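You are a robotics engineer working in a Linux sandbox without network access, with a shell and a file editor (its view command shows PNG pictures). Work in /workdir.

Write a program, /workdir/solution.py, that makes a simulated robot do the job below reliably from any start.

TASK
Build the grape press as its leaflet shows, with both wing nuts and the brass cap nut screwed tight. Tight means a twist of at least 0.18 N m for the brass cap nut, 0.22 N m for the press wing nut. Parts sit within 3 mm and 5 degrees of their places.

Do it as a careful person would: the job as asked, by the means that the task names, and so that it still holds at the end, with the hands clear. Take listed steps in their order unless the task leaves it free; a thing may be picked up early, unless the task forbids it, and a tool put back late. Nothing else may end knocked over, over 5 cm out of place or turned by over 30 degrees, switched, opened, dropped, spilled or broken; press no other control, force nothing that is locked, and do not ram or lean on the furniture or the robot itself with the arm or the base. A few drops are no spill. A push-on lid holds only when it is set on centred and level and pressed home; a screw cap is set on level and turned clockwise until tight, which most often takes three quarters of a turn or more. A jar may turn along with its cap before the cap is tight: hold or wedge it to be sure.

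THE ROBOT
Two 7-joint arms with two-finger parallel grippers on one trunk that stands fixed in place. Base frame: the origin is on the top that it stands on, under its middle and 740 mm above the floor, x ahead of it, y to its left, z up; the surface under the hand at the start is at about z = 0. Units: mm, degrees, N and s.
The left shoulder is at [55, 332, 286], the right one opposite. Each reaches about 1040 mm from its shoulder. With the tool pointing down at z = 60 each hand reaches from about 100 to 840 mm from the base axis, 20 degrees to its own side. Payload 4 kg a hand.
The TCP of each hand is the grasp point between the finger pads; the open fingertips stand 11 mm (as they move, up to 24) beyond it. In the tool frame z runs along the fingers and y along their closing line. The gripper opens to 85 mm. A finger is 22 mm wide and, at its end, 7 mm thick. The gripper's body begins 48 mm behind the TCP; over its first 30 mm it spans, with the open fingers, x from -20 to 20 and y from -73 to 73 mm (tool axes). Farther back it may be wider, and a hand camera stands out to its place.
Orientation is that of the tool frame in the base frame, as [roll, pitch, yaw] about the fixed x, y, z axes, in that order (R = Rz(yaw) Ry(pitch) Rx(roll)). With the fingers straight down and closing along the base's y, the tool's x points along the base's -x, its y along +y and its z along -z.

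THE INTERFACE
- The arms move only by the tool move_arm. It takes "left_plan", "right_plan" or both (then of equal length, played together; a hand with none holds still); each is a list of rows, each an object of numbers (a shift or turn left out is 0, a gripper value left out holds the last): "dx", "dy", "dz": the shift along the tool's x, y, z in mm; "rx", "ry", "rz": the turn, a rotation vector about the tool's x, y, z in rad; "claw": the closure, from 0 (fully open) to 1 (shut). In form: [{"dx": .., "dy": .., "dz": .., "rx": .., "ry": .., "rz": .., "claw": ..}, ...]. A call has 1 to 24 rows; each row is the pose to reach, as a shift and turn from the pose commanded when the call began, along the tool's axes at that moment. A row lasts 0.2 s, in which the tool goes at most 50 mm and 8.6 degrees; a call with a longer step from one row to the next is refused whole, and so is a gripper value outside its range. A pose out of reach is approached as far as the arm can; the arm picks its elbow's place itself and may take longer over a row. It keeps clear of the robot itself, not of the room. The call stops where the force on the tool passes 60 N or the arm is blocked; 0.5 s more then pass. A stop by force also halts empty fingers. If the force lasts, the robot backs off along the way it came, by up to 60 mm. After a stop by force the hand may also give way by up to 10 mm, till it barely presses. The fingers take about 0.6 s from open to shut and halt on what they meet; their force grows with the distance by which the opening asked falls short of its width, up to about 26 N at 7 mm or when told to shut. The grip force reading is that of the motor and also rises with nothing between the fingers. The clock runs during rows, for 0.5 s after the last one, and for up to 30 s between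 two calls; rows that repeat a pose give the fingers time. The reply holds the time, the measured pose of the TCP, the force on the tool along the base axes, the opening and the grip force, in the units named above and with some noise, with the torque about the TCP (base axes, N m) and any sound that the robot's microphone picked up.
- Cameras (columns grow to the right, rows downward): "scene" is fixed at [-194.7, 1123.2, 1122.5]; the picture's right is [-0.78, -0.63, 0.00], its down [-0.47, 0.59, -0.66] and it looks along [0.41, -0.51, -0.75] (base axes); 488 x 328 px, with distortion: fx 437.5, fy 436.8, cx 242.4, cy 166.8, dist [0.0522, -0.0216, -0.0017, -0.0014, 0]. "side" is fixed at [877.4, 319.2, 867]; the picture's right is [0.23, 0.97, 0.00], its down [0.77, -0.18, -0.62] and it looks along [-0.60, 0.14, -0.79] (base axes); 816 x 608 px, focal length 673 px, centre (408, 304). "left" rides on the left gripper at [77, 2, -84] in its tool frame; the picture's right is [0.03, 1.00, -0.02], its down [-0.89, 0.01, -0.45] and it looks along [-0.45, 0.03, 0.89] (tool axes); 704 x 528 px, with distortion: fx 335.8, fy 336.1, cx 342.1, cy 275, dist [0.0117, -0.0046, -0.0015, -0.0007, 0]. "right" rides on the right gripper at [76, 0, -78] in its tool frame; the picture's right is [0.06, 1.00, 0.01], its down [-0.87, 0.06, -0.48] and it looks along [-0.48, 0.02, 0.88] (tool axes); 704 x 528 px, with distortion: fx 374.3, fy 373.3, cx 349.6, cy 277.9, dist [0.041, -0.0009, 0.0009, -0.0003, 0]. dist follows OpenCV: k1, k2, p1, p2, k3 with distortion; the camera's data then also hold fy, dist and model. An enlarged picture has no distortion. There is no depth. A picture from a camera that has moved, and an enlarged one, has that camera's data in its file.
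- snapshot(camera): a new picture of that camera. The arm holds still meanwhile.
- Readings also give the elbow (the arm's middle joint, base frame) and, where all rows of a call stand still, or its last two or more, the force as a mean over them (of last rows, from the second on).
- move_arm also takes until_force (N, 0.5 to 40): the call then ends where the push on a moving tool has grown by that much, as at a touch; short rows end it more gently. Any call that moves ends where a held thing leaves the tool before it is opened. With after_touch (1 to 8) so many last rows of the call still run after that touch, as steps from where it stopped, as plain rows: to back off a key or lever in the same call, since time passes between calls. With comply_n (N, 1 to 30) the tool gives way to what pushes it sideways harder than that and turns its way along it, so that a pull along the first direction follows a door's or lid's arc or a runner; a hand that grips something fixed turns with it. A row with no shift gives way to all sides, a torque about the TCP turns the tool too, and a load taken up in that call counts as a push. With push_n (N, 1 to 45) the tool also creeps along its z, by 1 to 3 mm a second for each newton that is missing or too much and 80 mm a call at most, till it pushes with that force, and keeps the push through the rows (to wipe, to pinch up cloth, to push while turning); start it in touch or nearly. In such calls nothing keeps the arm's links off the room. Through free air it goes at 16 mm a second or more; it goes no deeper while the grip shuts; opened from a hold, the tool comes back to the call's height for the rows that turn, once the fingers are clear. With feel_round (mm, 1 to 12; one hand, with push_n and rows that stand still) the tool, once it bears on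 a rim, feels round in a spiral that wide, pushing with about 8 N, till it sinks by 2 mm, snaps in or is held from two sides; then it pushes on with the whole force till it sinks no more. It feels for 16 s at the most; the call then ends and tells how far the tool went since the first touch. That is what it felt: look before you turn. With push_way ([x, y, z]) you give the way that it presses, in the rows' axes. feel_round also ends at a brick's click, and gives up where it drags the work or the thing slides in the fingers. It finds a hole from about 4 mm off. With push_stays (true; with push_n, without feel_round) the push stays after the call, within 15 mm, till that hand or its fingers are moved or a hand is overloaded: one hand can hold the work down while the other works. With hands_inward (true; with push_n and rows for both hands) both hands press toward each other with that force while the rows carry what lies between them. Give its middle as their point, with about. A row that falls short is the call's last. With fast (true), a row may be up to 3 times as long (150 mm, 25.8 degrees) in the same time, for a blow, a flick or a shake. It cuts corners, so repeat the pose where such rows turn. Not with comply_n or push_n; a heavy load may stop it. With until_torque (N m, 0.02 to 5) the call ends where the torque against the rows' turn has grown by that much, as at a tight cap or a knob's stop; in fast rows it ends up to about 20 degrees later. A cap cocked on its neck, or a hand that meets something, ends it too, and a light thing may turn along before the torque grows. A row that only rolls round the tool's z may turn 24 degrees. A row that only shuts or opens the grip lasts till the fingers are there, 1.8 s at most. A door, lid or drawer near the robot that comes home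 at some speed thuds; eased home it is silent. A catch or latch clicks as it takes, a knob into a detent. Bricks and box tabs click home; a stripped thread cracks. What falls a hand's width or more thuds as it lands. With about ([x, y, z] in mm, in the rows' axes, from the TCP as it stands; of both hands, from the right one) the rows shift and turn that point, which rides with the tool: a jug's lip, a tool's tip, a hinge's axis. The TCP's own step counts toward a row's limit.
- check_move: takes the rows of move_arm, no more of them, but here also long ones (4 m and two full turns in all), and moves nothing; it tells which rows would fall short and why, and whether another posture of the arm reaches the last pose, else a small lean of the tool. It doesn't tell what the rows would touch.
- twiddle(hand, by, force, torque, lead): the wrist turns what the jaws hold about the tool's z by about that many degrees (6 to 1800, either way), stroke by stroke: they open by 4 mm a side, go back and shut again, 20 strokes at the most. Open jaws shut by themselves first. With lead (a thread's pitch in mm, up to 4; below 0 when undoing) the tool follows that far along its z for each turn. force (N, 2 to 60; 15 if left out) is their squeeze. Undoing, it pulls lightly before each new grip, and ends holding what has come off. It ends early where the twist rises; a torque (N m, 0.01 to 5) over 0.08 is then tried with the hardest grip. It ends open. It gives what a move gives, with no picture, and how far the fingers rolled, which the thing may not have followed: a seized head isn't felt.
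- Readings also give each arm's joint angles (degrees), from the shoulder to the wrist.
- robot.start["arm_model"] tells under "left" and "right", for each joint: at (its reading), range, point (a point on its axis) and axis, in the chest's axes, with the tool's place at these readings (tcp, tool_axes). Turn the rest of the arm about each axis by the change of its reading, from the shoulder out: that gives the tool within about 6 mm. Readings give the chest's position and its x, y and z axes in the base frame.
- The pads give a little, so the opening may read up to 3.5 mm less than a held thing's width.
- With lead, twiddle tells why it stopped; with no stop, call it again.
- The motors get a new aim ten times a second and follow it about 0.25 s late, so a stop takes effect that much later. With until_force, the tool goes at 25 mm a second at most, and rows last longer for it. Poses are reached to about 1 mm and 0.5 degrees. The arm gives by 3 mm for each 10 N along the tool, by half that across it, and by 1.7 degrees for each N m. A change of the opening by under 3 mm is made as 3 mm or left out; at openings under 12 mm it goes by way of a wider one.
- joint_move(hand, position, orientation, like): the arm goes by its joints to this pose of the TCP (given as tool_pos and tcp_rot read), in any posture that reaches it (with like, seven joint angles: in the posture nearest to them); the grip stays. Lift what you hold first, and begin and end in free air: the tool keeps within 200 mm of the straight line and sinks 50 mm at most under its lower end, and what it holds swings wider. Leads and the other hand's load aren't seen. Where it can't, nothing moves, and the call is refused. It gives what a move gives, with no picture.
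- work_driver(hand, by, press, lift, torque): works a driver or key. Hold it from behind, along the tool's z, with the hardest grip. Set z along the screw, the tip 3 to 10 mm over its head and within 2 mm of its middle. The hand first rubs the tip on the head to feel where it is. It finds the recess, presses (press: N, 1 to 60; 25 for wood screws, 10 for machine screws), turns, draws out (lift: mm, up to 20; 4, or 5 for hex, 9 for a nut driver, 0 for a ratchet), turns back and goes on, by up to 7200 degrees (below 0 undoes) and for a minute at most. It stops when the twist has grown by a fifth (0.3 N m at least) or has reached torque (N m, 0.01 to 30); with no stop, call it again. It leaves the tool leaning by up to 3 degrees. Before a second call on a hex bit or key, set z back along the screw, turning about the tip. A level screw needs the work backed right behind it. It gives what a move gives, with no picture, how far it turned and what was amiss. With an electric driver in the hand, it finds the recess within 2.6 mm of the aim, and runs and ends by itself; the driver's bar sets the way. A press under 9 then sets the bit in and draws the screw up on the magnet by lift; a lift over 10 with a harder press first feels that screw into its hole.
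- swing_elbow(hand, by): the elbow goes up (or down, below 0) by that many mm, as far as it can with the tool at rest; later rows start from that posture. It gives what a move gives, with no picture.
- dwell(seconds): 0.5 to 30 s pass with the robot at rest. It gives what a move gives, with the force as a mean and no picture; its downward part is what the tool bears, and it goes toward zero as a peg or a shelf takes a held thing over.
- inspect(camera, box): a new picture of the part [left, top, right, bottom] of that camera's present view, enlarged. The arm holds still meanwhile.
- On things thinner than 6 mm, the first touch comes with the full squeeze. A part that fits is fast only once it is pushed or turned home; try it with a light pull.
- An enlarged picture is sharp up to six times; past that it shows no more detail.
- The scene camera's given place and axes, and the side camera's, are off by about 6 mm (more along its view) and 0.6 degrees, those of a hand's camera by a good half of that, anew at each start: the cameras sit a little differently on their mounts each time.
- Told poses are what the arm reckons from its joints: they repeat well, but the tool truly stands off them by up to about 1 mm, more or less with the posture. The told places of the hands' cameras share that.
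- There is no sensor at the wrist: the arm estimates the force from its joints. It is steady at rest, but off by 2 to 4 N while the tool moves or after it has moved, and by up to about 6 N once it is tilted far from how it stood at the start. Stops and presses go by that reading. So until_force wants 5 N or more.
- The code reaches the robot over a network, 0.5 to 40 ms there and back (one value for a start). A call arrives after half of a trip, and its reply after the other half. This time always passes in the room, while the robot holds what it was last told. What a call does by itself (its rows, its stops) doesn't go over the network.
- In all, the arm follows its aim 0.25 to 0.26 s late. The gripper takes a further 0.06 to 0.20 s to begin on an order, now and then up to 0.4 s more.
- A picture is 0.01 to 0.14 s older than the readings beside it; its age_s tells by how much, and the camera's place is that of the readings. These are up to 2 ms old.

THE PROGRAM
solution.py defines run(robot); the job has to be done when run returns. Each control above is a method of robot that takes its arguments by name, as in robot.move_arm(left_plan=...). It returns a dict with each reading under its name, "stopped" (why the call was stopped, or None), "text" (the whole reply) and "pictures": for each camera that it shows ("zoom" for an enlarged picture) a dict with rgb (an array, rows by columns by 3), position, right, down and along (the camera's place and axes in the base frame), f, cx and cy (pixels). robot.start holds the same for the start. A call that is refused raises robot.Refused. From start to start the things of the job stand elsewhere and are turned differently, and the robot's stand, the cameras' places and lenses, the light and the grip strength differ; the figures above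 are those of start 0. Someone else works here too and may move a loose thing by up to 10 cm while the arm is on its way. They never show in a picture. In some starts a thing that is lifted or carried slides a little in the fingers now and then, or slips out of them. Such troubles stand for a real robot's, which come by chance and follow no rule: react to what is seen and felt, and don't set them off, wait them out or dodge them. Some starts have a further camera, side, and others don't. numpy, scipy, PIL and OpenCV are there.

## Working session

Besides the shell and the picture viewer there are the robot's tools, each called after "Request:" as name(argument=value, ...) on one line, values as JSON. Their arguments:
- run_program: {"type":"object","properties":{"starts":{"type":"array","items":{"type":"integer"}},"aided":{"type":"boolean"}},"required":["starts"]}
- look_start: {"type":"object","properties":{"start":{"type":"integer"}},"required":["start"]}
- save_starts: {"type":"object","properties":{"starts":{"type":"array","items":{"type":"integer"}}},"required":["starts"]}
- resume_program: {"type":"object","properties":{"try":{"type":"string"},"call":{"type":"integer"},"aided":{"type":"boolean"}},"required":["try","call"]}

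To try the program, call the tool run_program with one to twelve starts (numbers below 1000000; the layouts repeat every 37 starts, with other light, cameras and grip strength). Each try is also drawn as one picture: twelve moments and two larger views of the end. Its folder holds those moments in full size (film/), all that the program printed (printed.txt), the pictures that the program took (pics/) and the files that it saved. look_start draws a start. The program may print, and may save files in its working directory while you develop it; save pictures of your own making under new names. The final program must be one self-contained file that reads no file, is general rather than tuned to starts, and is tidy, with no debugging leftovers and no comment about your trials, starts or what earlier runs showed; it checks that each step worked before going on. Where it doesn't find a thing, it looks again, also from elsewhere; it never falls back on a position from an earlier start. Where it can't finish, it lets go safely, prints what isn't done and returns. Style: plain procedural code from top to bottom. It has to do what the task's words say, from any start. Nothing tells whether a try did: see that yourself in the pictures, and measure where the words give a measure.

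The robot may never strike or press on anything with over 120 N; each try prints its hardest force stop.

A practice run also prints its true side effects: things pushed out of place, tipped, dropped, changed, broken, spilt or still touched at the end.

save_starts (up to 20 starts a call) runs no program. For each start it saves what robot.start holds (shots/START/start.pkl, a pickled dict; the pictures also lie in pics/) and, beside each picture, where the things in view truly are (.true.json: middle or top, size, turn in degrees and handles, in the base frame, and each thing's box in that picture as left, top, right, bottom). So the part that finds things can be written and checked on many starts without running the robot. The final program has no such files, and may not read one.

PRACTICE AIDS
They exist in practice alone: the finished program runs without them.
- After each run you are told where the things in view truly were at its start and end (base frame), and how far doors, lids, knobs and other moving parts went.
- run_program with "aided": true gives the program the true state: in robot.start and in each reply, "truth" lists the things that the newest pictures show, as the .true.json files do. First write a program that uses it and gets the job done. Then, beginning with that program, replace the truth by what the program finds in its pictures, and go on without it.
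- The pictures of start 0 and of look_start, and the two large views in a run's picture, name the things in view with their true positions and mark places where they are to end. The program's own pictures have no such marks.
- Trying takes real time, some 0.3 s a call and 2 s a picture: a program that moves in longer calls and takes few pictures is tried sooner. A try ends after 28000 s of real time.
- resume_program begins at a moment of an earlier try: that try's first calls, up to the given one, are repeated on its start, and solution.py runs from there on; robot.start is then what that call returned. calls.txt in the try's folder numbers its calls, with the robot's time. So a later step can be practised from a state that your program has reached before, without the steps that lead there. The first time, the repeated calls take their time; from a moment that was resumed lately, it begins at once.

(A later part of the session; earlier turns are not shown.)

View /workdir/tmp/m.png

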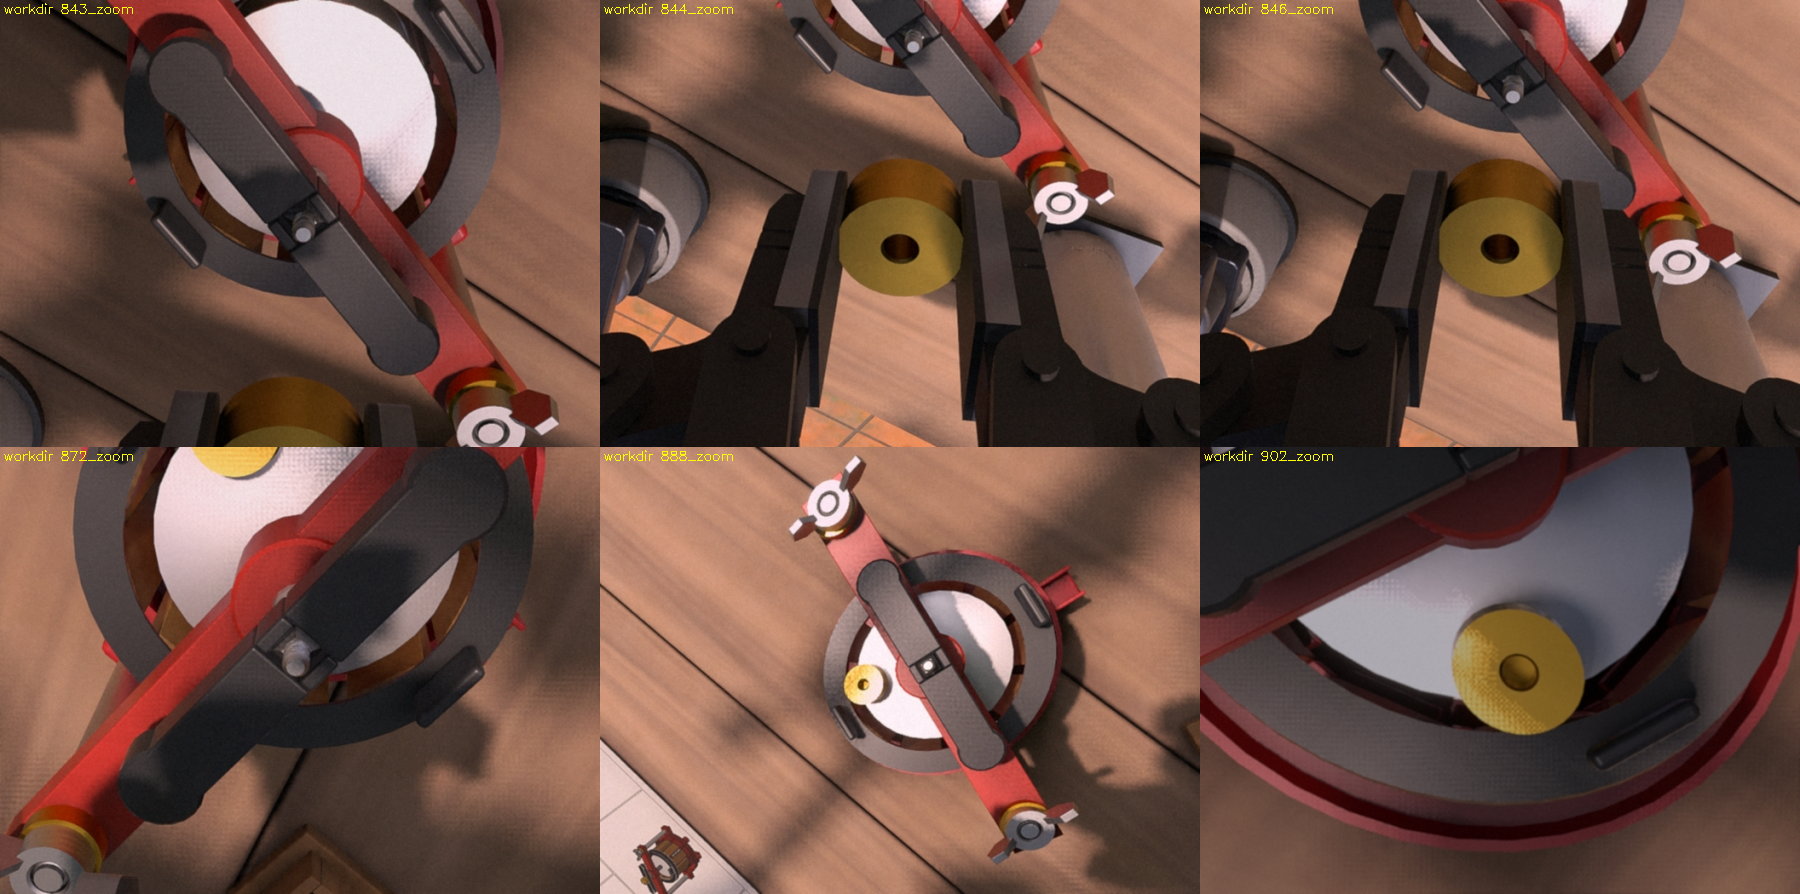

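```bash
cd /workdir; python3 dev/v.py 053_start121 3x600 182 183 184 185 186 200; cat src/c_parts.py
```

```text
# ---------------------------------------------------------------- the parts, at their nominal size

POST = 102
SLOT_RADIUS = 58.1
FLOOR = 30
STUD_PITCH, SPINDLE_PITCH = 1.5, 1.0


def base_shape():
    solids = [lathe((0, 27), (87, 27), (87, 42), (84, 42), (84, FLOOR), (0, FLOOR))]
    for slot in range(10):
        at = turn(z=36 * slot)
        solids += [loft((63.5, 67.5, -20.6, 20.6, FLOOR), (63.5, 67.5, -20.6, 20.6, 47), (65.5, 67.5, -20.6, 20.6, 50), pose=at),
                   loft((49.8, 52.7, -11, 11, FLOOR), (49.8, 52.7, -11, 11, 47), (49.8, 50.7, -11, 11, 50), pose=at),
                   block([(x, side * y, z) for x, y in ((54.7, 2.56), (64.7, 5.7)) for side in (-1, 1) for z in (FLOOR, 50)],
                         at @ turn(z=18))]
    for side in (-1, 1):
        solids += [lathe((8, 42), (8, 158.8), (6.8, 160), (4.8, 160), (4.8, 193.3), (4, 195), (0, 195), x=side * POST),
                   box(side * 86, side * 115, -13.5, 13.5, 25, 42)]
    return shape(solids, 4)


def rack_shape():
    solids = [box(-60, 60, -105, 105, 0, 9.5)]
    for row in range(-2, 3):
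        solids += [box(-55, 55, side * 6, side * 12.6, 9.5, 31.5, shift(y=42 * row)) for side in (-1, 1)]
        solids += [box(x0, x1, -6, 6, 9.5, 31.5, shift(y=42 * row)) for x0, x1 in ((-55, -48.8), (-17.3, 17.3), (48.8, 55))]
    return shape(solids, 4)


def stave_solid(pose=np.eye(4)):
    return loft((-11.5, 11.5, -2.5, 2.5, 0), (-14, 14, -5, 5, 4.2), (-14, 14, -5, 5, 95.8), (-11.5, 11.5, -2.5, 2.5, 100), pose=pose)


def hoop_shape():
    return shape([lathe((69.5, 0), (68.2, 15), (53, 15), (53, 13), (65.2, 13), (68.5, 0)),
                  box(-12, 12, 58.3, 62.7, 15, 32.4), box(-12, 12, -62.7, -58.3, 15, 32.4)], 3)


def crossbar_shape():
    return shape([lathe((0, 0), (47, 0), (47, 4.5), (8, 14), (8, 41), (18, 41), (18, 65), (17, 66), (8, 66), (8, 78), (0, 78)),
                  box(-118, 118, -13, 13, 44, 60),
                  loft((-4.5, 4.5, -4.5, 4.5, 78), (-4.5, 4.5, -4.5, 4.5, 89.3), (-2.6, 2.6, -2.6, 2.6, 92)),
                  lathe((2.8, 92), (2.8, 100), (2, 101), (0, 101)),
                  lathe((5.85, 60.1), (0, 60.1), x=POST), lathe((5.85, 60.1), (0, 60.1), x=-POST)], 3)


def handle_shape():
    solids = []
    for side in (-1, 1):
        solids += [box(side * 5.3, side * 44, -8.7, 8.7, 0, 14), box(-5.3, 5.3, side * 5.3, side * 8.7, 0, 14),
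                   lathe((11, 0), (11, 13), (10, 13.9), (0, 13.9), x=side * 50)]
    return shape(solids, 2)


def ring(radius, height):
    return lathe((5.4, 0), (radius, 0), (radius, height), (6.2, height), (5.4, height - 0.8), (5.4, 0), smooth=(5,))


def wing_nut_shape():
    wing = (8.5, 1.8), (18, 4.6), (24, 14), (22, 22.6), (15.2, 22.6), (8.5, 10.5)
    return shape([ring(11, 11)] + [block([(side * x, y, z) for x, z in wing for y in (-1.9, 1.9)]) for side in (-1, 1)], 1.5)


RACK_SEATS = [shift(33 * side, 42 * row, 10) for row in range(-2, 3) for side in (-1, 1)]
SHAPES = {
    "base": base_shape(),
    "rack": rack_shape(),
    "full rack": shape(rack_shape().solids + [stave_solid(seat) for seat in RACK_SEATS], 4),
    "stave": shape([stave_solid()], 2),
    "strainer": shape([lathe((45, 0), (47.1, 2), (47.1, 3), (46.1, 4), (6.9, 4), (6.9, 22.9), (5.8, 24), (0, 24), smooth=(0,))], 3),
    "hoop": hoop_shape(),
    "crossbar": crossbar_shape(),
    "washer": shape([ring(12.5, 8)], 1.5),
    "wing nut": wing_nut_shape(),
    "handle": handle_shape(),
    "cap nut": shape([lathe((0, 0.1), (3.9, 0), (13, 0), (13, 13), (10.4, 15.7), (5.9, 18.1), (1, 19), (0, 19), smooth=(4, 5))], 1.5),
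}


def grip(centre, width, room, yaws=(0, 180)):
    """A place to take a part: its width there, how far below it the fingertips may go, and the tool's yaws."""
    return Record(centre=np.array(centre, float), width=width, room=room, yaws=yaws)


def kind(radius, period, cell, sure, grips=(), **facts):
    """What is known about a kind of part.

    period: the turn that leaves it unchanged        lookalike: the turn that leaves it almost unchanged
    cell: the grid to seek it on                     sure: the score of a true sighting
    lead: how far it slides to its seat              hover: how high over its seat it is looked at
    host: what shows where that seat is              reversible: whether it is the same upside down
    falls: its leans and rolls when fallen over      props: those when it is propped up on something
    rescues: further grips for when it has fallen over"""
    usual = dict(lookalike=0, lead=0, hover=85, host="base", reversible=False, falls=[], props=[], rescues=[])
    return Record(radius=radius, period=period, cell=cell, sure=sure, grips=grips, **usual | facts)


def stave_grips(*heights):
    return [grip((0, 0, z), width, 14, yaws) for z in heights for width, yaws in ((10, (0, 180)), (28, (90, 270)))]


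ANY_YAW = range(10, 360, 20)
PARTS = {
    "base": kind(115, 180, 3, 0.25, lookalike=36),
    "full rack": kind(120, 180, 2.5, 0.25),
    "crossbar": kind(118, 180, 3, 0.26, [grip((0, 0, 56), 36, 14)], lead=35,
                     falls=[(115.6, -3), (115.6, 3)], rescues=[grip((0, 0, 27.5), 16, 14, (90, 270))]),
    "hoop": kind(70, 180, 2, 0.45, [grip((0, side * 60.5, 26), 5, 9.5) for side in (-1, 1)], lead=13, lookalike=12),
    "strainer": kind(47, 0, 2, 0.45, [grip((0, 0, 15), 14, 9, ANY_YAW)], lead=20),
    "handle": kind(61, 180, 2, 0.3, [grip((0, 0, 9), 17.4, 6.5)], lead=23, host="crossbar", reversible=True,
                   falls=[(90, 0)], rescues=[grip((x, 0, 9), 17.4, 6.5) for x in (-28, 28)]),
    "wing nut": kind(24, 180, 1.2, 0.25, [grip((0, 0, 7), 22, 4.5), grip((0, 0, 15), 48, 12, (90, 270))], lead=11,
                     host="washer", falls=[(124, 0)], props=[(90, 0), (90, 20), (90, -20)]),
    "washer": kind(12.5, 0, 1.2, 0.4, [grip((0, 0, 6), 25, 4.2, ANY_YAW)], lead=19, reversible=True, falls=[(90, 0)]),
    "cap nut": kind(13, 0, 1.2, 0.4, [grip((0, 0, 8), 26, 5.5, ANY_YAW)], lead=9, host="crossbar", falls=[(90, 0), (180, 0)]),
    "stave": kind(14, 180, 1.2, 0.33, stave_grips(86), lead=21, hover=145, reversible=True, rescues=stave_grips(20, 35, 50, 65),
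                  falls=[(90, 0), (90, 90)], props=[(60, 0), (30, 0), (15, 0), (15, 90)]),
}
```

```bash
cd /workdir; cat src/f_survey.py
```

```text
# ---------------------------------------------------------------- finding things

class Stuck(Exception):
    """The job can't go on."""


LOOSE_PARTS = {"full rack": 1, "crossbar": 1, "hoop": 1, "strainer": 1, "handle": 1, "wing nut": 2, "washer": 2, "cap nut": 1}
ON_TABLE = (5, 5, 0.7, 0.1, 0.1, 10)
AT_REST = (1.5, 1.5, 0.7, 0.3, 0.3, 2)
IN_RACK = (3, 3, 0.7, 1.5, 1.5, 8)
PERCHED = (4, 4, 4, 8, 8, 8)
MAP_CELL, MAP_SIDE = 3, 400


def placed_on(job, pose, seat):
    """The pose of a seat that is given at nominal size in the frame of another pose."""
    return sized(job, pose) @ seat @ inv(sized(job, np.eye(4)))


def resting(job, name, spot, pose):
    """A part's pose, shifted so that it rests on a spot."""
    points = apply(sized(job, pose), SHAPES[name].points)
    return shift(*spot[:2] - points.mean(0)[:2], spot[2] - points[:, 2].min()) @ pose


def lowest_of(job, name, pose):
    return apply(sized(job, pose), SHAPES[name].points)[:, 2].min()


def lying(job, name, pose):
    """The nearest pose in which a part can rest on the bare table."""
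    ups = [(turn(x=lean) @ turn(z=roll + yaw))[2, :3] for lean, roll in [(0, 0), *PARTS[name].falls]
           for yaw in range(0, 360, PARTS[name].period or 2)]
    up = max(ups, key=lambda up: up @ pose[2, :3])
    return resting(job, name, np.r_[middle_of(job, name, pose)[:2], job.base.pose[2, 3]], pose @ turn(*swing(up, pose[2, :3])))


def upended(job, name, pose):
    return placed_on(job, pose, shift(z=SHAPES[name].points[:, 2].max()) @ turn(x=180))


def bodies(job, things=None, but=None):
    return [(SHAPES[thing.name], sized(job, thing.pose)) for thing in things or job.things if thing is not but]


def named(job, name):
    return [thing for thing in job.things if thing.name == name]


def leanings(pose, along=(0,)):
    """A stave's pose, and those that it takes when it tips against either wall of its pocket and by these angles along it."""
    return [pose @ shift(z=12) @ turn(x, y) @ shift(z=-12) for x in (0, -5, 5) for y in along]


def apart(a, b):
    return norm(a[:2, 3] - b[:2, 3])


def off_robot(hand, tool):
    """Whether a pose high over the table keeps the hand and the wrist well away from the robot's columns."""
    return all(norm(point[:2] - SHOULDER[hand][:2]) > 190 and (point[0] > 200 or point[1] * SIDE[hand] > 450 and point[0] > -100)
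               for point in apply(tool, [(0, 0, 0), (0, 0, -WRIST_TO_TCP)]))


def spots_round(centre, radius, spacing):
    steps = np.arange(-radius, radius + 1, spacing)
    return np.array([centre + (x, y, 0) for x in steps for y in steps if np.hypot(x, y) <= radius and centre[0] + x > -110])


def sweep(job, centre, radius):
    """Yields pictures, from places not used before, that together show the table round a point."""
    spots = spots_round(centre, radius, radius / 10)
    views = []
    for view in itertools.product(SIDE, range(-75, 111, 15), (300, 420, 540), range(-150, 151, 60)):
        hand, bearing, distance, twist = view
        tool = from_polar(hand, (bearing * SIDE[hand], distance, 400, 0, 0, twist))
        if off_robot(hand, tool) and view not in job.views_used[-30:]:
            views.append((view, tool, (abs(seen_at(job, hand, tool, spots) - (0.5, 0.31)) < (0.42, 0.23)).all(1)))
    wanted = 2 - norm(spots - centre, axis=1) / radius
    while True:
        view, tool, shown = max(views, key=lambda entry: wanted @ entry[2] * (1 if entry[0][0] == job.hand else 0.6))
        if wanted @ shown < 4:
            return
        wanted[shown] = 0
        job.views_used.append(view)
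        visit(job, view[0], tool)
        width, height = job.cameras[view[0]].frame
        for left in (0, 0.375 * width):
            yield take_picture(job, view[0], (left, 0, left + 0.625 * width, 0.625 * height))


def view_radius(name):
    return max(60 if name == "stave" else 45, PARTS[name].radius + 20)


def aim_of(picture, height):
    return shift(*on_plane(picture, np.array(picture.image.shape[1::-1]) / 2, height))


def views_of(job, hands, point, count):
    """Hands and tool poses that show a point: the steepest view first, then each as unlike the others as can be."""
    options = []
    leans = [np.eye(4)] + [turn(22 * np.cos(a), 22 * np.sin(a)) for a in np.arange(8) * np.pi / 4]
    for hand, lean, yaw, aside in itertools.product(hands, leans, range(0, 360, 40), (-0.45, 0, 0.45)):
        mount = job.cameras[hand].mount
        for depth in range(330, 750, 50):
            tool = shift(*point) @ lean @ turn(z=yaw) @ DOWN @ shift(*-apply(mount, depth * np.array([aside, -0.3, 1])))
            if tool[2, 3] > TRAVEL_HEIGHT and leeway(hand, tool) > 3 and off_robot(hand, tool):
                eye = (tool @ mount)[:3, 3] - point
                options.append(Record(view=(hand, tool), effort=norm(eye[:2]) + depth + 600 + 150 * (hand != job.hand),
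                                      traits=np.r_[tool[:2, 0], 3 * tool[:2, 2], eye[:2] / 250, 2 * aside]))
                break
    chosen = sorted(options, key=lambda option: option.effort)[:1]
    while 0 < len(chosen) < min(count, len(options)):
        chosen.append(max(options, key=lambda option: min(norm(option.traits - other.traits) for other in chosen) / option.effort))
    return [option.view for option in chosen]


def find_base(job):
    """Finds the press's base roughly, starting where the scene camera points."""
    scene = camera_pose(job.robot.start["pictures"]["scene"])
    centre = scene[:3, 3] - scene[:3, 2] * scene[2, 3] / scene[2, 2]
    centre[:2] = np.clip(centre[:2], (200, -500), (450, 500))
    for picture in itertools.chain.from_iterable(sweep(job, centre, radius) for radius in (300, 400, 800)):
        for job.size in (0.95, 1.03):
            best = locate(job, picture, "base", aim_of(picture, 0), 330, 180, (20, 20, 25, 0.4, 0.4, 5), 2)[0]
            if best.score > PARTS["base"].sure and best.share > 0.6:
                eye = picture.pose[:3, 3]
                stretch = eye[2] / (eye[2] - best.pose[2, 3])
                job.size *= stretch
                job.base.pose = shift(*eye + (best.pose[:3, 3] - eye) * stretch) @ turn(z=yaw_of(best.pose))
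                return
    raise Stuck("the base was not found")


def adjust(job, sightings):
    """Finds the base's pose, the kit's size and the cameras' mounts that best explain the sightings; tells the misfit."""
    def unpack(values):
        mounts = {hand: nudged(job.cameras[hand].told, step) for hand, step in zip(SIDE, values[5:].reshape(2, 6))}
        return job.base.pose @ shift(*values[:3]) @ turn(z=values[3]), 1 + values[4] / 100, mounts

    def misfits(values):
        base, stretch, mounts = unpack(values)
        errors = [inv(tool) @ base @ inv(shift(*seen[:3, 3] * (stretch - 1)) @ seen) @ inv(mounts[hand]) for hand, tool, seen in sightings]
        return np.concatenate([np.r_[error[:3, 3] / 0.5, turn_of(error) / 0.07] for error in errors]
                              + [values[5:] / np.tile(np.repeat((6, 0.5), 3), 2)])

    solution = least_squares(misfits, np.zeros(17), loss="soft_l1")
    job.base.pose, stretch, mounts = unpack(solution.x)
    job.size *= stretch
    for hand in SIDE:
        job.cameras[hand].mount = mounts[hand]
    return np.median(abs(solution.fun))


def calibrate(job):
    """Looks at the base from many sides to learn its pose, the kit's size and how the hand cameras truly sit."""
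    middle = apply(job.base.pose, (0, 0, 75))
    pictures = []
    for hand in sorted(SIDE, key=lambda hand: hand != job.hand):
        for _, tool in sorted(views_of(job, [hand], middle, 7), key=lambda view: posture(*view)[3]):
            visit(job, hand, tool)
            pictures.append((hand, look(job, hand, middle, 150)))
    for heights in ((-15, 0, 15), (0,)):
        sightings = []
        for hand, picture in pictures:
            picture.pose = picture.tool @ job.cameras[hand].mount
            best = best_of(locate(job, picture, "base", shift(z=z) @ job.base.pose, 41, 3, (15, 15, 15, 1, 1, 3), 2)[0] for z in heights)
            if best.score > PARTS["base"].sure:
                sightings.append((hand, picture.tool, inv(picture.pose) @ best.pose))
        if len(sightings) < 5:
            return False
        misfit = adjust(job, sightings)
    return misfit < 2


def add_to_map(job, layers, picture):
    """Adds up, seen from above: the number of views, the rise from table to paper colour, and the sharp edges."""
    corner, counts = job.base.pose[:3, 3] - np.array([1, 1, 0]) * MAP_SIDE * MAP_CELL / 2, (MAP_SIDE, MAP_SIDE)
    pale, covered = plan_view(picture, cv2.medianBlur(picture.image @ np.float32([-1, 0, 2]), 5), corner, MAP_CELL, counts)
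    pale = cv2.morphologyEx(pale, cv2.MORPH_CLOSE, np.ones((5, 5)))
    rise = cv2.Sobel(pale, -1, 1, 0) + 1j * cv2.Sobel(pale, -1, 0, 1)
    sharp = abs(edge_field(cv2.morphologyEx(picture.image, cv2.MORPH_CLOSE, np.ones((9, 9))))) > 0.005
    sharp = plan_view(picture, cv2.dilate(np.uint8(sharp), np.ones((15, 15))), corner + (0, 0, 20), MAP_CELL, counts)[0]
    layers += covered * np.array([covered, rise / (abs(rise) + 2), sharp])


def read_map(job, layers):
    """Finds the leaflet by its lower edge, which faces the base, and the patches where other things lie."""
    views, half = layers[0].real, MAP_SIDE // 2
    across, along = np.meshgrid(*[(np.arange(MAP_SIDE) - half) * MAP_CELL] * 2)
    edges = []
    for yaw in range(0, 360, 2):
        rise = (layers[1] * np.exp(-1j * np.radians(yaw))).real / (views + 0.5)
        rise = cv2.warpAffine(rise, cv2.getRotationMatrix2D((half, half), yaw, 1), rise.shape)
        rise = cv2.blur(rise, (3, 400 // MAP_CELL)) * (across > 130) * (np.hypot(across, along) < 450)
        edges.append((rise.max(), yaw, across.flat[rise.argmax()], along.flat[rise.argmax()]))
    _, yaw, x, y = max(edges)
    job.leaflet = shift(*job.base.pose[:3, 3]) @ turn(z=yaw) @ shift(x, y)
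    busy = cv2.morphologyEx(np.uint8(layers[2].real > 0.55 * views), cv2.MORPH_CLOSE, np.ones((5, 5)))
    busy = cv2.morphologyEx(busy, cv2.MORPH_OPEN, cv2.getStructuringElement(cv2.MORPH_ELLIPSE, (21, 21)))[::3, ::3] > 0
    job.clutter = job.base.pose[:3, 3] + np.dstack([across, along, 0 * along])[::3, ::3][busy]


def is_on(job, thing, pose, margin):
    """Whether a pose lies within a margin of a thing's footprint."""
    return (SHAPES[thing.name].footprint @ (*apply(inv(sized(job, thing.pose)), pose[:3, 3])[:2], 1)).max() < margin


def is_taken(job, pose, things):
    """Whether a sighting falls on the leaflet, the robot or one of these things."""
    x, y, _ = apply(inv(job.leaflet), pose[:3, 3])
    return (0 < x < 400 and abs(y) < 190 or norm(COLUMNS.points[:, :2] - pose[:2, 3], axis=1).min() < 5
            or any(is_on(job, thing, pose, 8) for thing in things))


def sightings_in(job, picture, name):
    part = PARTS[name]
    found = locate(job, picture, name, aim_of(picture, job.base.pose[2, 3]), 330, 180, ON_TABLE, 6 if part.radius < 65 else 2)
    return [sighting for sighting in found if sighting.score > part.sure and sighting.share > (0.95 if part.radius < 65 else 0.6)]


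def survey(job):
    """Finds all the loose parts, and what else stands round the base."""
    layers = np.zeros((3, MAP_SIDE, MAP_SIDE), complex)
    sightings = {name: [] for name in LOOSE_PARTS}
    for radius in (480, 480, 560, 700):
        for picture in sweep(job, job.base.pose[:3, 3], radius):
            add_to_map(job, layers, picture)
            for name in LOOSE_PARTS:
                sightings[name] += sightings_in(job, picture, name)
        read_map(job, layers)
        job.things, missing = [job.base], []
        for name, count in LOOSE_PARTS.items():
            for sighting in sorted(sightings[name], key=lambda sighting: -sighting.score * sighting.share ** 0.3):
                if count and not is_taken(job, sighting.pose, job.things) and apart(sighting.pose, job.base.pose) < radius + 60:
                    job.things.append(Record(name=name, pose=sighting.pose, seat=None))
                    count -= 1
            missing += [name] * count
        if not missing:
            break
    else:
        raise Stuck("not found: " + ", ".join(missing))
    for thing in job.things:
        if PARTS[thing.name].radius > 40:
            job.clutter = job.clutter[norm(job.clutter - thing.pose[:3, 3], axis=1) > PARTS[thing.name].radius + 25]


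def find_staves(job):
    """Finds the rack and each stave on it. Wood on wood shows poorly, so several views have to agree."""
    rack = named(job, "full rack")[0]
    rack.name, best_score, pictures, guesses, staves = "rack", 0, [], [], []
    for hand, tool in views_of(job, SIDE, apply(rack.pose, (0, 0, 70)), 6):
        visit(job, hand, tool)
        picture = look(job, hand, apply(rack.pose, (0, 0, 70)), 135)
        pictures.append(picture)
        best = locate(job, picture, "full rack", rack.pose, 100, 180, ON_TABLE)[0]
        if best.score > best_score:
            rack.pose, best_score = best.pose, best.score
        screens = bodies(job)
        found = [fit(job, [picture], "stave", guess, IN_RACK, 1.5, screens)
                 for seat in RACK_SEATS for guess in leanings(placed_on(job, rack.pose, seat))]
        found += locate(job, picture, "stave", placed_on(job, rack.pose, shift(z=10)), 125, 12, IN_RACK, 25, screens)
        guesses += [sighting.pose for sighting in found if sighting.score > 0.2 and is_on(job, rack, sighting.pose, 3)]
        if len(pictures) < 3:
            continue
        agreed, staves = [fit(job, pictures, "stave", guess, IN_RACK, 1, screens) for guess in guesses], []
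        for sighting in sorted(agreed, key=lambda sighting: -sighting.score):
            if not any(is_on(job, stave, sighting.pose, 6) for stave in staves):
                staves.append(Record(name="stave", pose=sighting.pose, seat=None, score=sighting.score))
        if len(staves) >= 10 and staves[9].score > 0.24:
            break
    if len(staves) < 10:
        raise Stuck("not all staves were found")
    job.things += staves[:10]


def wipe_out(job, picture, things):
    """Wipes the edges of these things out of a picture."""
    known, screens = np.zeros((*picture.image.shape[:2], 2), np.float32), bodies(job, things)
    for thing in things:
        view = edges_in_view(job, picture, thing.name, thing.pose, screens)
        for a, b in zip(*[project(picture, apply(sized(job, thing.pose), view.points + along * view.ways)) for along in (-2, 2)]):
            doubled = -np.exp(2j * np.angle((b - a) @ (1, 1j)))
            cv2.line(known, a.round().astype(int), b.round().astype(int), (doubled.real, doubled.imag), 5)
    picture.edges[(known * picture.edges[..., :2]).sum(2) > 0.85 * picture.edges[..., 2], :2] = 0


def fresh(job, name, sightings, others, count):
    """The best sightings of a part, without those that fall on a better one or on one of the other things."""
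    middles, kept = [middle_of(job, thing.name, thing.pose) for thing in others], []
    for sighting in sorted(sightings, key=lambda sighting: -sighting.score):
        if (len(kept) < count and sighting.share > 0.45 and not is_taken(job, sighting.pose, [])
                and norm(middles - middle_of(job, name, sighting.pose), axis=1).min() > 10
                and not any(is_near(sighting.pose, better.pose, 20, 20) for better in kept)):
            kept.append(sighting)
    return kept


def guesses_in(job, picture, name, spot, others):
    """The poses, upright or fallen over, that a picture suggests for a part near a spot of the table."""
    upright = locate(job, picture, name, shift(*spot), 220, 180, ON_TABLE, 12 if PARTS[name].radius < 65 else 2)
    yaws, tumbles = np.arange(0, 360, 700 / norm(np.ptp(SHAPES[name].points, axis=0))), [*PARTS[name].falls, *PARTS[name].props]
    poses = [resting(job, name, spot + (x, y, 0), turn(z=yaw) @ turn(x=lean) @ turn(z=roll))
             for x, y, yaw, (lean, roll) in itertools.product((-120, 0, 120), (-120, 0, 120), yaws, tumbles)]
    fallen = sorted(slide_into_place(job, picture, name, poses, 70), key=lambda sighting: sighting.score)[-400:]
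    fallen = [fit(job, [picture], name, sighting.pose, PERCHED, 2) for sighting in fallen]
    return [sighting.pose for sighting in fresh(job, name, upright, others, 3) + fresh(job, name, fallen, others, 6)]


def pictures_of(job, point, radius, count, known):
    """Pictures from several sides of what lies round a point, without the edges of the known things."""
    pictures = []
    for hand, tool in views_of(job, SIDE, point, count):
        visit(job, hand, tool)
        pictures.append(look(job, hand, point, radius))
        wipe_out(job, pictures[-1], known)
    return pictures


def settle(job, pictures, name, guess, heights, others):
    """The fit of a part that lies on the table or, where that matches much better, on something at one of these heights.

    The pictures disagree by a millimetre or two, so each of them gives its score with a shift of its own."""
    ray, screens = pictures[0].pose[:3, 3] - middle_of(job, name, guess), bodies(job, others)
    level = fit(job, pictures, name, lying(job, name, guess), ON_TABLE, 2, screens)
    perched = best_of(fit(job, pictures, name, shift(*ray * z / ray[2]) @ guess, PERCHED, 2, screens) for z in heights)
    perched = fit_round(job, pictures, name, perched.pose, (0.8, 0.8, 0.8, 5, 5, 5), screens)
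    for sighting in (level, perched):
        singles = [fit(job, [picture], name, sighting.pose, AT_REST, 1, screens) for picture in pictures]
        sighting.score = sum(single.score * single.share for single in singles) / max(sum(single.share for single in singles), 1.5)
    sunk = job.base.pose[2, 3] - lowest_of(job, name, perched.pose)
    return perched if perched.score > level.score + 0.07 and sunk < 4 and name != "base" else level


def search(job, name, spot, others):
    """The likeliest places of a part near a spot, by what several wide views agree on; each as a list of poses."""
    pictures, sightings = pictures_of(job, spot + (0, 0, 20), 180, 4, others), []
    for index, picture in enumerate(pictures):
        sightings += [settle(job, pictures[index:] + pictures[:index], name, guess, range(0, 140, 10), others)
                      for guess in guesses_in(job, picture, name, spot, others)]
    places = []
    for sighting in fresh(job, name, [sighting for sighting in sightings if sighting.score > 0.25], others, 20):
        near = [poses for poses in places if norm(middle_of(job, name, poses[0]) - middle_of(job, name, sighting.pose)) < 20]
        if near:
            near[0].append(sighting.pose)
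        else:
            places.append([sighting.pose] + [upended(job, name, sighting.pose)] * (PARTS[name].radius < 30))
    return places[:4]


def find_again(job, part, source):
    """Looks for a part where it last rested, then in ever wider circles. Enlarged pictures have to bear out what is found."""
    others = [thing for thing in job.things if thing is not part and (part is not job.base or thing.seat is None)]
    name, centre = part.name, np.r_[middle_of(job, part.name, part.pose)[:2], job.base.pose[2, 3]]
    spots = sorted(spots_round(centre, 540, 180), key=lambda spot: norm(spot - centre))
    for poses in itertools.chain([leanings(source, (0, -8, 8, -16, 16))], (poses for spot in spots for poses in search(job, name, spot, others))):
        if pictures := pictures_of(job, middle_of(job, name, poses[0]), view_radius(name), 3, others):
            best = best_of(settle(job, pictures, name, pose, (-3, 0, 3), others) for pose in poses)
            if best.score > min(0.4, PARTS[name].sure + 0.08):
                pose = upended(job, name, best.pose) if PARTS[name].reversible and lean_of(best.pose) > 90 else best.pose
                part.pose = pose @ turn(z=180 * (abs(yaw_of(inv(part.pose) @ pose)) > 90))
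                return
    raise Stuck(f"the {name} is lost")
```

View /workdir/tmp/m.png

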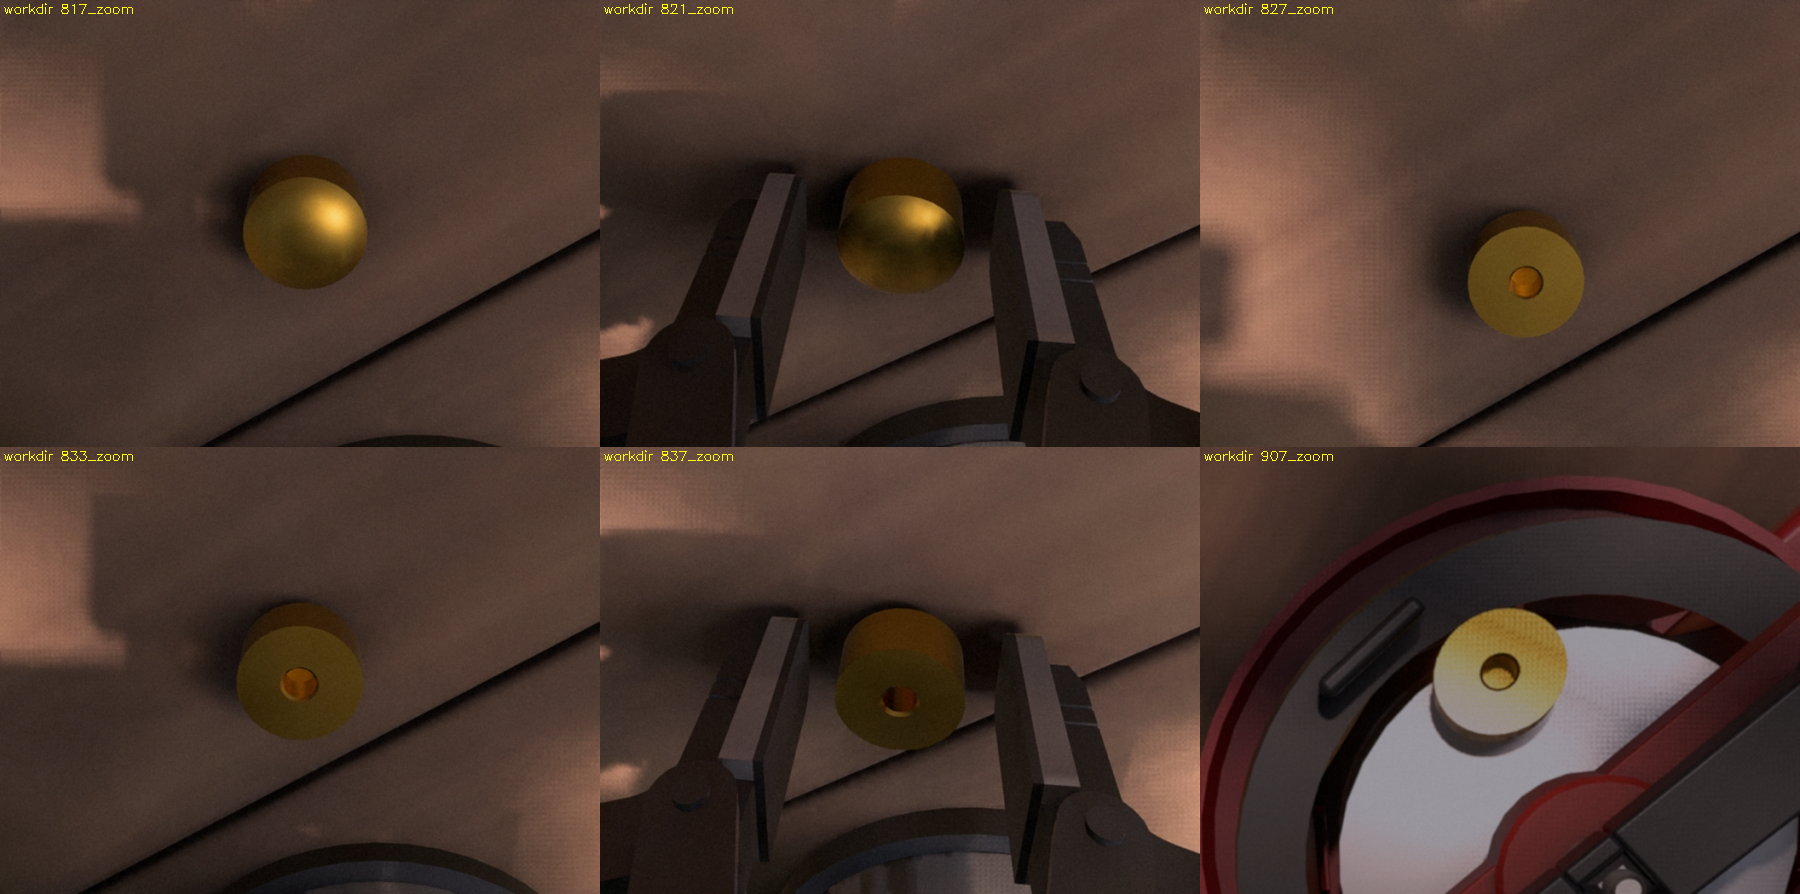

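```bash
cd /workdir; cat src/g_plan.py
```

```text
# ---------------------------------------------------------------- choosing grips

HOVER = 85
UNFIT = 1000
TILTS = (0, -10, 10, -20, 20, -32, 32, -40, 40, -48, 48, -56)


@functools.cache
def cloud(name):
    """Points all over a part, for keeping clear of it."""
    points = np.vstack([outline(SHAPES[name], np.array(eye))[0] for eye in ((1e4, 0, 0), (0, 1e4, 0))])
    return points[np.unique((points / 4).round(), axis=0, return_index=True)[1]]


def obstacles(job, but=None):
    """Points on all that a hand must keep clear of. The base's spout may be on either side."""
    leaflet = [(0.55 * z - 5, y, z) for z in range(0, 310, 12) for y in range(-228, 229, 12)]
    spouts = [(x, side * y, z) for x in range(-14, 15, 4) for y in range(88, 109, 4) for z in (26, 37) for side in (-1, 1)]
    return np.vstack([COLUMNS.points, apply(job.leaflet, leaflet), apply(sized(job, job.base.pose), spouts)]
                     + [apply(sized(job, thing.pose), cloud(thing.name)) for thing in job.things if thing is not but])


def clearance(tool, width, points):
    """The distance from the gripper to the nearest of the points that stand higher than its fingertips."""
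    lowest = apply(tool, [(x, 0, fingertip(width)) for x in (-11, 11)])[:, 2].min()
    local = apply(inv(tool), points[points[:, 2] > lowest])
    local = local[(abs(local[:, :2]) < (125, 95)).all(1)]
    return min((local @ solid.planes[:, :3].T + solid.planes[:, 3]).max(1).min(initial=20) for solid in fingers(width).solids + WRIST_SOLIDS)


def is_hemmed_in(hand, tool, width):
    """Whether the arm would meet the other arm or the mast at a tool pose, or the gripper would on its way up."""
    shoulder, other = SHOULDER[hand][:2], SHOULDER[hand][:2] * (1, -1)
    arm = np.linspace(shoulder, apply(tool, (0, 0, -WRIST_TO_TCP))[:2], 30)
    if norm(arm - other, axis=1).min() < 115 or norm(arm - (-110, 0), axis=1).min() < 110:
        return True
    points = COLUMNS.points[(norm(COLUMNS.points[:, :2] - tool[:2, 3], axis=1) < 250)
                            & ((norm(COLUMNS.points[:, :2] - shoulder, axis=1) > 100) | (COLUMNS.points[:, 2] < 400))]
    polar = to_polar(hand, tool)
    return len(points) > 0 and any(clearance(from_polar(hand, raised(hand, polar, height)), width, points) < 0
                                   for height in np.linspace(150, TRAVEL_HEIGHT, 4))


def awkwardness(job, hand, tool, width, points, rise):
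    """The cost of working at a tool pose, from which the hand must be able to back off and to rise."""
    lean = lean_of(tool @ DOWN)
    corners = [CAMERA_CORNER] + [(x, side * (width / 2 + 7), fingertip(width) - 6) for x in (-9, 9) for side in (-1, 1)]
    if lean > 59 or apply(tool, corners)[:, 2].min() < job.base.pose[2, 3] + 3:
        return UNFIT
    poses = [tool, tool @ shift(z=-HOVER), shift(z=rise) @ tool]
    if any(leeway(hand, pose, 172) < 0 for pose in poses):
        return UNFIT
    if lean > 35 and norm(points - apply(tool, (0, 0, -WRIST_TO_TCP)), axis=1).min() < 110:
        return UNFIT
    points = points[norm(points[:, :2] - tool[:2, 3], axis=1) < 130 + 2 * lean + points[:, 2]]
    gap = min(clearance(pose, width, points) for pose in poses + [tool @ shift(z=-HOVER / 2)])
    if gap < -3 or is_hemmed_in(hand, poses[1], width):
        return UNFIT
    crowding = 20 - clearance(tool, width, np.vstack([job.clutter + (0, 0, z) for z in (20, 45)]))
    failures = sum(4 + 8 * (other == hand and is_near(pose, tool, 30, 25)) for other, pose in job.failed if norm((pose - tool)[:3, 3]) < 20)
    strain = max(0, *(15 - leeway(hand, pose) for pose in poses))
    tightness = 20 / gap - 1 if gap > 1 else 45 - 10 * gap
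    return (lean / 15) ** 2 + (strain / 10) ** 2 + tightness + crowding * (1 + (lean / 22) ** 2) / 15 + failures


def top_at(points, spot):
    return points[norm((points - spot)[:, :2], axis=1) < 18, 2].max()


def grasp_at(job, place, frame, tilt, room, play, slant=0, risk=0):
    """A grasp, with the tool's pose in the part's frame before and after the pads have taken out its slant."""
    width = place.width * job.size
    inset = min(room / (np.cos(np.radians(tilt)) + abs(np.sin(np.radians(tilt)))), 13)
    corner = max(0, 11 - inset) * np.clip(tilt / 25, -1, 1)
    reach = turn(y=tilt) @ DOWN @ shift(-corner, 0, inset - fingertip(width))
    return Record(before=frame @ turn(x=-slant) @ reach, tool=frame @ reach, tilt=tilt, slant=slant, centre=frame[:3, 3],
                  width=width, open=round(width + play), risk=risk + 2.5 * (14 - play))


def grasps(job, name, pose):
    """All the ways to take a part that stands upright."""
    for place, tilt, play in itertools.product(PARTS[name].grips, TILTS, (14, 6)):
        for yaw in place.yaws:
            yield grasp_at(job, place, shift(*place.centre * job.size) @ turn(z=yaw), tilt, place.room * job.size, play)


def rescues(job, name, pose):
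    """All the ways to take a fallen part with a level closing line: as deep as may be, or else just by its top."""
    points = apply(sized(job, pose), cloud(name))
    floor = max(points[:, 2].min(), job.base.pose[2, 3])
    for place in PARTS[name].grips + PARTS[name].rescues:
        centre = apply(sized(job, pose), place.centre)
        lever = norm((centre - middle_of(job, name, pose))[:2])
        for yaw, tilt in itertools.product(place.yaws, TILTS):
            x, y, z, _ = (pose @ turn(z=yaw))[2]
            frame = shift(*place.centre * job.size) @ turn(z=yaw) @ turn(y=np.degrees(np.arctan2(x, z)))
            slant = np.degrees(np.arctan2(y, np.hypot(x, z)))
            depths = (floor + 0.5, 14, 0), (floor + 0.5, 6, 0), (top_at(points, centre) - 5, 8, 10 + 2 * abs(tilt))
            for level, play, risk in depths if abs(slant) < 30 else ():
                grasp = grasp_at(job, place, frame, tilt, centre[2] - level, play, slant, risk + abs(slant) / 10 + lever / 2)
                if PARTS[name].radius < 30 or clearance(pose @ grasp.before, grasp.open, points) > 0:
                    yield grasp


def presses(job, name, pose):
    """The ways to set the shut fingertips on the top of a part, in the form of grasps."""
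    points = apply(sized(job, pose), cloud(name))
    for centre in apply(sized(job, pose), np.unique([place.centre for place in PARTS[name].grips + PARTS[name].rescues], axis=0)):
        top = shift(*centre[:2], top_at(points, centre))
        for yaw, tilt in itertools.product(ANY_YAW, TILTS):
            tool = inv(pose) @ top @ turn(z=yaw) @ turn(y=tilt) @ DOWN @ shift(-11 * np.sign(tilt), 0, -fingertip(0))
            yield Record(before=tool, tool=tool, tilt=tilt, risk=norm(centre - points.mean(0)) / 10, width=0, open=0)


def is_started(part, goal):
    """Whether a part that fastens has begun to go onto its seat, so that it must not be lifted."""
    return (part.name == "hoop" or "nut" in part.name) and is_near(part.pose, goal, 16, 360)


def best_plan(job, part, source, goals, seat=None, ways=grasps):
    """The least awkward hand and grasp that take a part from a pose to one of the goals.

    On its seat a nut needs room to turn. A tilt that brings the camera low spoils the view."""
    points, screwed = obstacles(job, but=part), seat is not None and "nut" in part.name

    def least_cost(grasp):
        return grasp.risk + (grasp.tilt / 15) ** 2

    def cost_at(hand, tool, width, rise):
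        key = id(part), hand, (tool.round(2) + 0).tobytes(), width, rise
        if key not in job.costs:
            job.costs[key] = awkwardness(job, hand, tool, width, points, rise)
        return job.costs[key]

    best = Record(cost=UNFIT, part=part)
    for grasp, hand in itertools.product(sorted(ways(job, part.name, source), key=least_cost), SIDE):
        if screwed and (grasp.tilt or grasp.width > 35) or least_cost(grasp) > best.cost:
            continue
        taking = (cost_at(hand, source @ grasp.before, grasp.open, 40 * (ways is not presses)) + 0.3 * (hand != job.hand) + grasp.risk
                  + max(0, grasp.tilt - 20) * (0.3 if seat is None else 1))
        for goal in goals:
            if taking < best.cost:
                cost = taking + max(cost_at(hand, goal @ turn(z=-angle) @ grasp.tool, grasp.open, PARTS[part.name].hover)
                                    for angle in range(0, 201 if screwed else 1, 40))
                if cost < best.cost:
                    best = Record(cost=cost, part=part, hand=hand, grasp=grasp, source=source, goal=goal, seat=seat)
    return best


def cheapest(plans):
    return min(plans, key=lambda plan: plan.cost)


def dearer(plan, extra):
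    return Record(**vars(plan) | {"cost": plan.cost + extra})


def table_bounds(job):
    """The lines round the area that is surely table."""
    spots = [middle_of(job, thing.name, thing.pose) for thing in job.things] + [job.leaflet[:3, 3], *SHOULDER.values()]
    return ConvexHull(np.array(spots)[:, :2]).equations


def free_spots(job, part, goal):
    """Spots to set a part down between the hand that is nearest to it and the hand that is nearest to its goal."""
    points, bounds = np.vstack([obstacles(job, but=part), job.clutter]), table_bounds(job)
    shoulders = [min(SHOULDER.values(), key=lambda shoulder: norm(shoulder[:2] - pose[:2, 3])) for pose in (part.pose, goal)]

    def cost(spot):
        room = norm(points[:, :2] - spot[:2], axis=1).min() - PARTS[part.name].radius
        stretch = max(abs(norm(shoulder[:2] - spot[:2]) - 480) for shoulder in shoulders)
        return UNFIT if room < 15 or (bounds @ (*spot[:2], 1)).max() > 0 else (stretch / 130) ** 4 + 60 / room

    spots = []
    for spot in sorted(spots_round(job.base.pose[:3, 3], 500, 25), key=cost):
        if len(spots) < 10 and cost(spot) < UNFIT and all(norm(spot - other) > 85 for other in spots):
            spots.append(spot)
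    return spots


def drag_plan(job, part):
    """How to drag a part that can't be gripped over the bare table, to where it has more room."""
    own, bounds = apply(sized(job, part.pose), cloud(part.name)), table_bounds(job)
    points = np.vstack([obstacles(job, but=part), job.clutter + (0, 0, 6)])
    tree = KDTree(points[points[:, 2] > own[:, 2].min() + 4])

    def cost(pull):
        end = own.mean(0) + pull
        if tree.query(np.linspace(own + 4 * pull / norm(pull), own + pull, 30))[0].min() < 2.5 or own[:, 2].min() > job.base.pose[2, 3] + 5:
            return UNFIT
        return 60 + 500 / (norm((tree.data - end)[:, :2], axis=1).min() + 5) + max(0, *bounds @ (*end[:2], 1))

    pulls = sorted([apply(turn(z=yaw), (length, 0, 0)) for yaw in ANY_YAW for length in (12, 50, 100)], key=cost)
    return cheapest(dearer(best_plan(job, part, part.pose, [shift(*pull) @ part.pose], ways=presses), cost(pull)) for pull in pulls[:5])


def righting_plan(job, part, goal):
    """How to stand a fallen part up again, or else to lay it where that can be done. A squat part tips the last bit by itself."""
    def places(pose):
        pose = resting(job, part.name, np.zeros(3), pose)
        return [shift(*spot) @ turn(z=yaw) @ pose for spot in spots for yaw in ANY_YAW]

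    def righting(pose):
        share = 1 if part.name == "stave" else min(0.74, 92 / lean_of(pose))
        return best_plan(job, part, pose, places(turn(*swing(pose[:3, 2], (0, 0, 1)) * share) @ pose), ways=rescues)

    spots = free_spots(job, part, goal)
    sources = [part.pose] + [upended(job, part.name, part.pose)] * PARTS[part.name].reversible
    best = cheapest(map(righting, sources))
    if best.cost < 55 or best_plan(job, part, part.pose, [part.pose], ways=rescues).cost >= UNFIT:
        return best
    relay = best_plan(job, part, part.pose, [place for place in places(part.pose)[:90] if righting(place).cost < 45], ways=rescues)
    return cheapest([best, dearer(relay, 45)])


def likenesses(name, pose, free=False):
    """The poses that are as good as this one for a part; a free one may have any turn."""
    return [pose @ turn(z=yaw) for yaw in (ANY_YAW if free or not PARTS[name].period else (0, 180))]


def with_relay(job, best, parts, goals, seat):
    """The plan, or a better one that first sets one of the parts down where another hand or grip can take it."""
    for part in sorted(parts, key=lambda part: part is not best.part):
        for spot in free_spots(job, part, goals[0])[:5] if best.cost > 16 else []:
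            for place in [shift(*spot) @ turn(z=yaw) for yaw in range(0, max(PARTS[part.name].period, 1), 45)]:
                onward = best_plan(job, part, place, goals, seat).cost + 8
                if onward < best.cost:
                    best = cheapest([best, dearer(best_plan(job, part, part.pose, likenesses(part.name, place)), onward)])
    return best


def fitting_plan(job, parts, goals, seat):
    """How to bring one of these upright parts to a seat. Those that stand in the way of others come first."""
    def urgency(part):
        return min([apart(part.pose, other.pose) for other in parts if other is not part] + [apart(part.pose, job.base.pose) - 90, 35])

    plans = []
    for part in sorted(parts, key=urgency):
        plans.append(best_plan(job, part, part.pose, goals, seat))
        if plans[-1].cost < 7:
            break
    return with_relay(job, cheapest(plans), parts, goals, seat)


def plan_for(job, name, seat):
    """How to bring a loose part to a seat, or a step nearer to it. A fallen part comes first, unless it is hard to get at."""
    def or_drag(plan):
        return plan if plan.cost < 70 else cheapest([plan, drag_plan(job, plan.part)])

    goal, job.costs = placed_on(job, job.base.pose, seat), {}
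    goals, loose = likenesses(name, goal, "nut" in name), [thing for thing in named(job, name) if thing.seat is None]
    loose = [part for part in loose if is_on(job, job.base, shift(*middle_of(job, name, part.pose)), 0)] or loose
    plans = [or_drag(righting_plan(job, part, goal)) for part in loose if is_fallen(part.pose)]
    upright = [part for part in loose if not is_fallen(part.pose)]
    if not upright or any(plan.cost < 90 for plan in plans):
        return cheapest(plans)
    for part in upright:
        if is_started(part, goal):
            return best_plan(job, part, part.pose, [end for end in goals if "nut" in name or is_near(end, part.pose, 16, 95)], seat)
    return cheapest(plans + [or_drag(fitting_plan(job, upright, goals, seat))])
```

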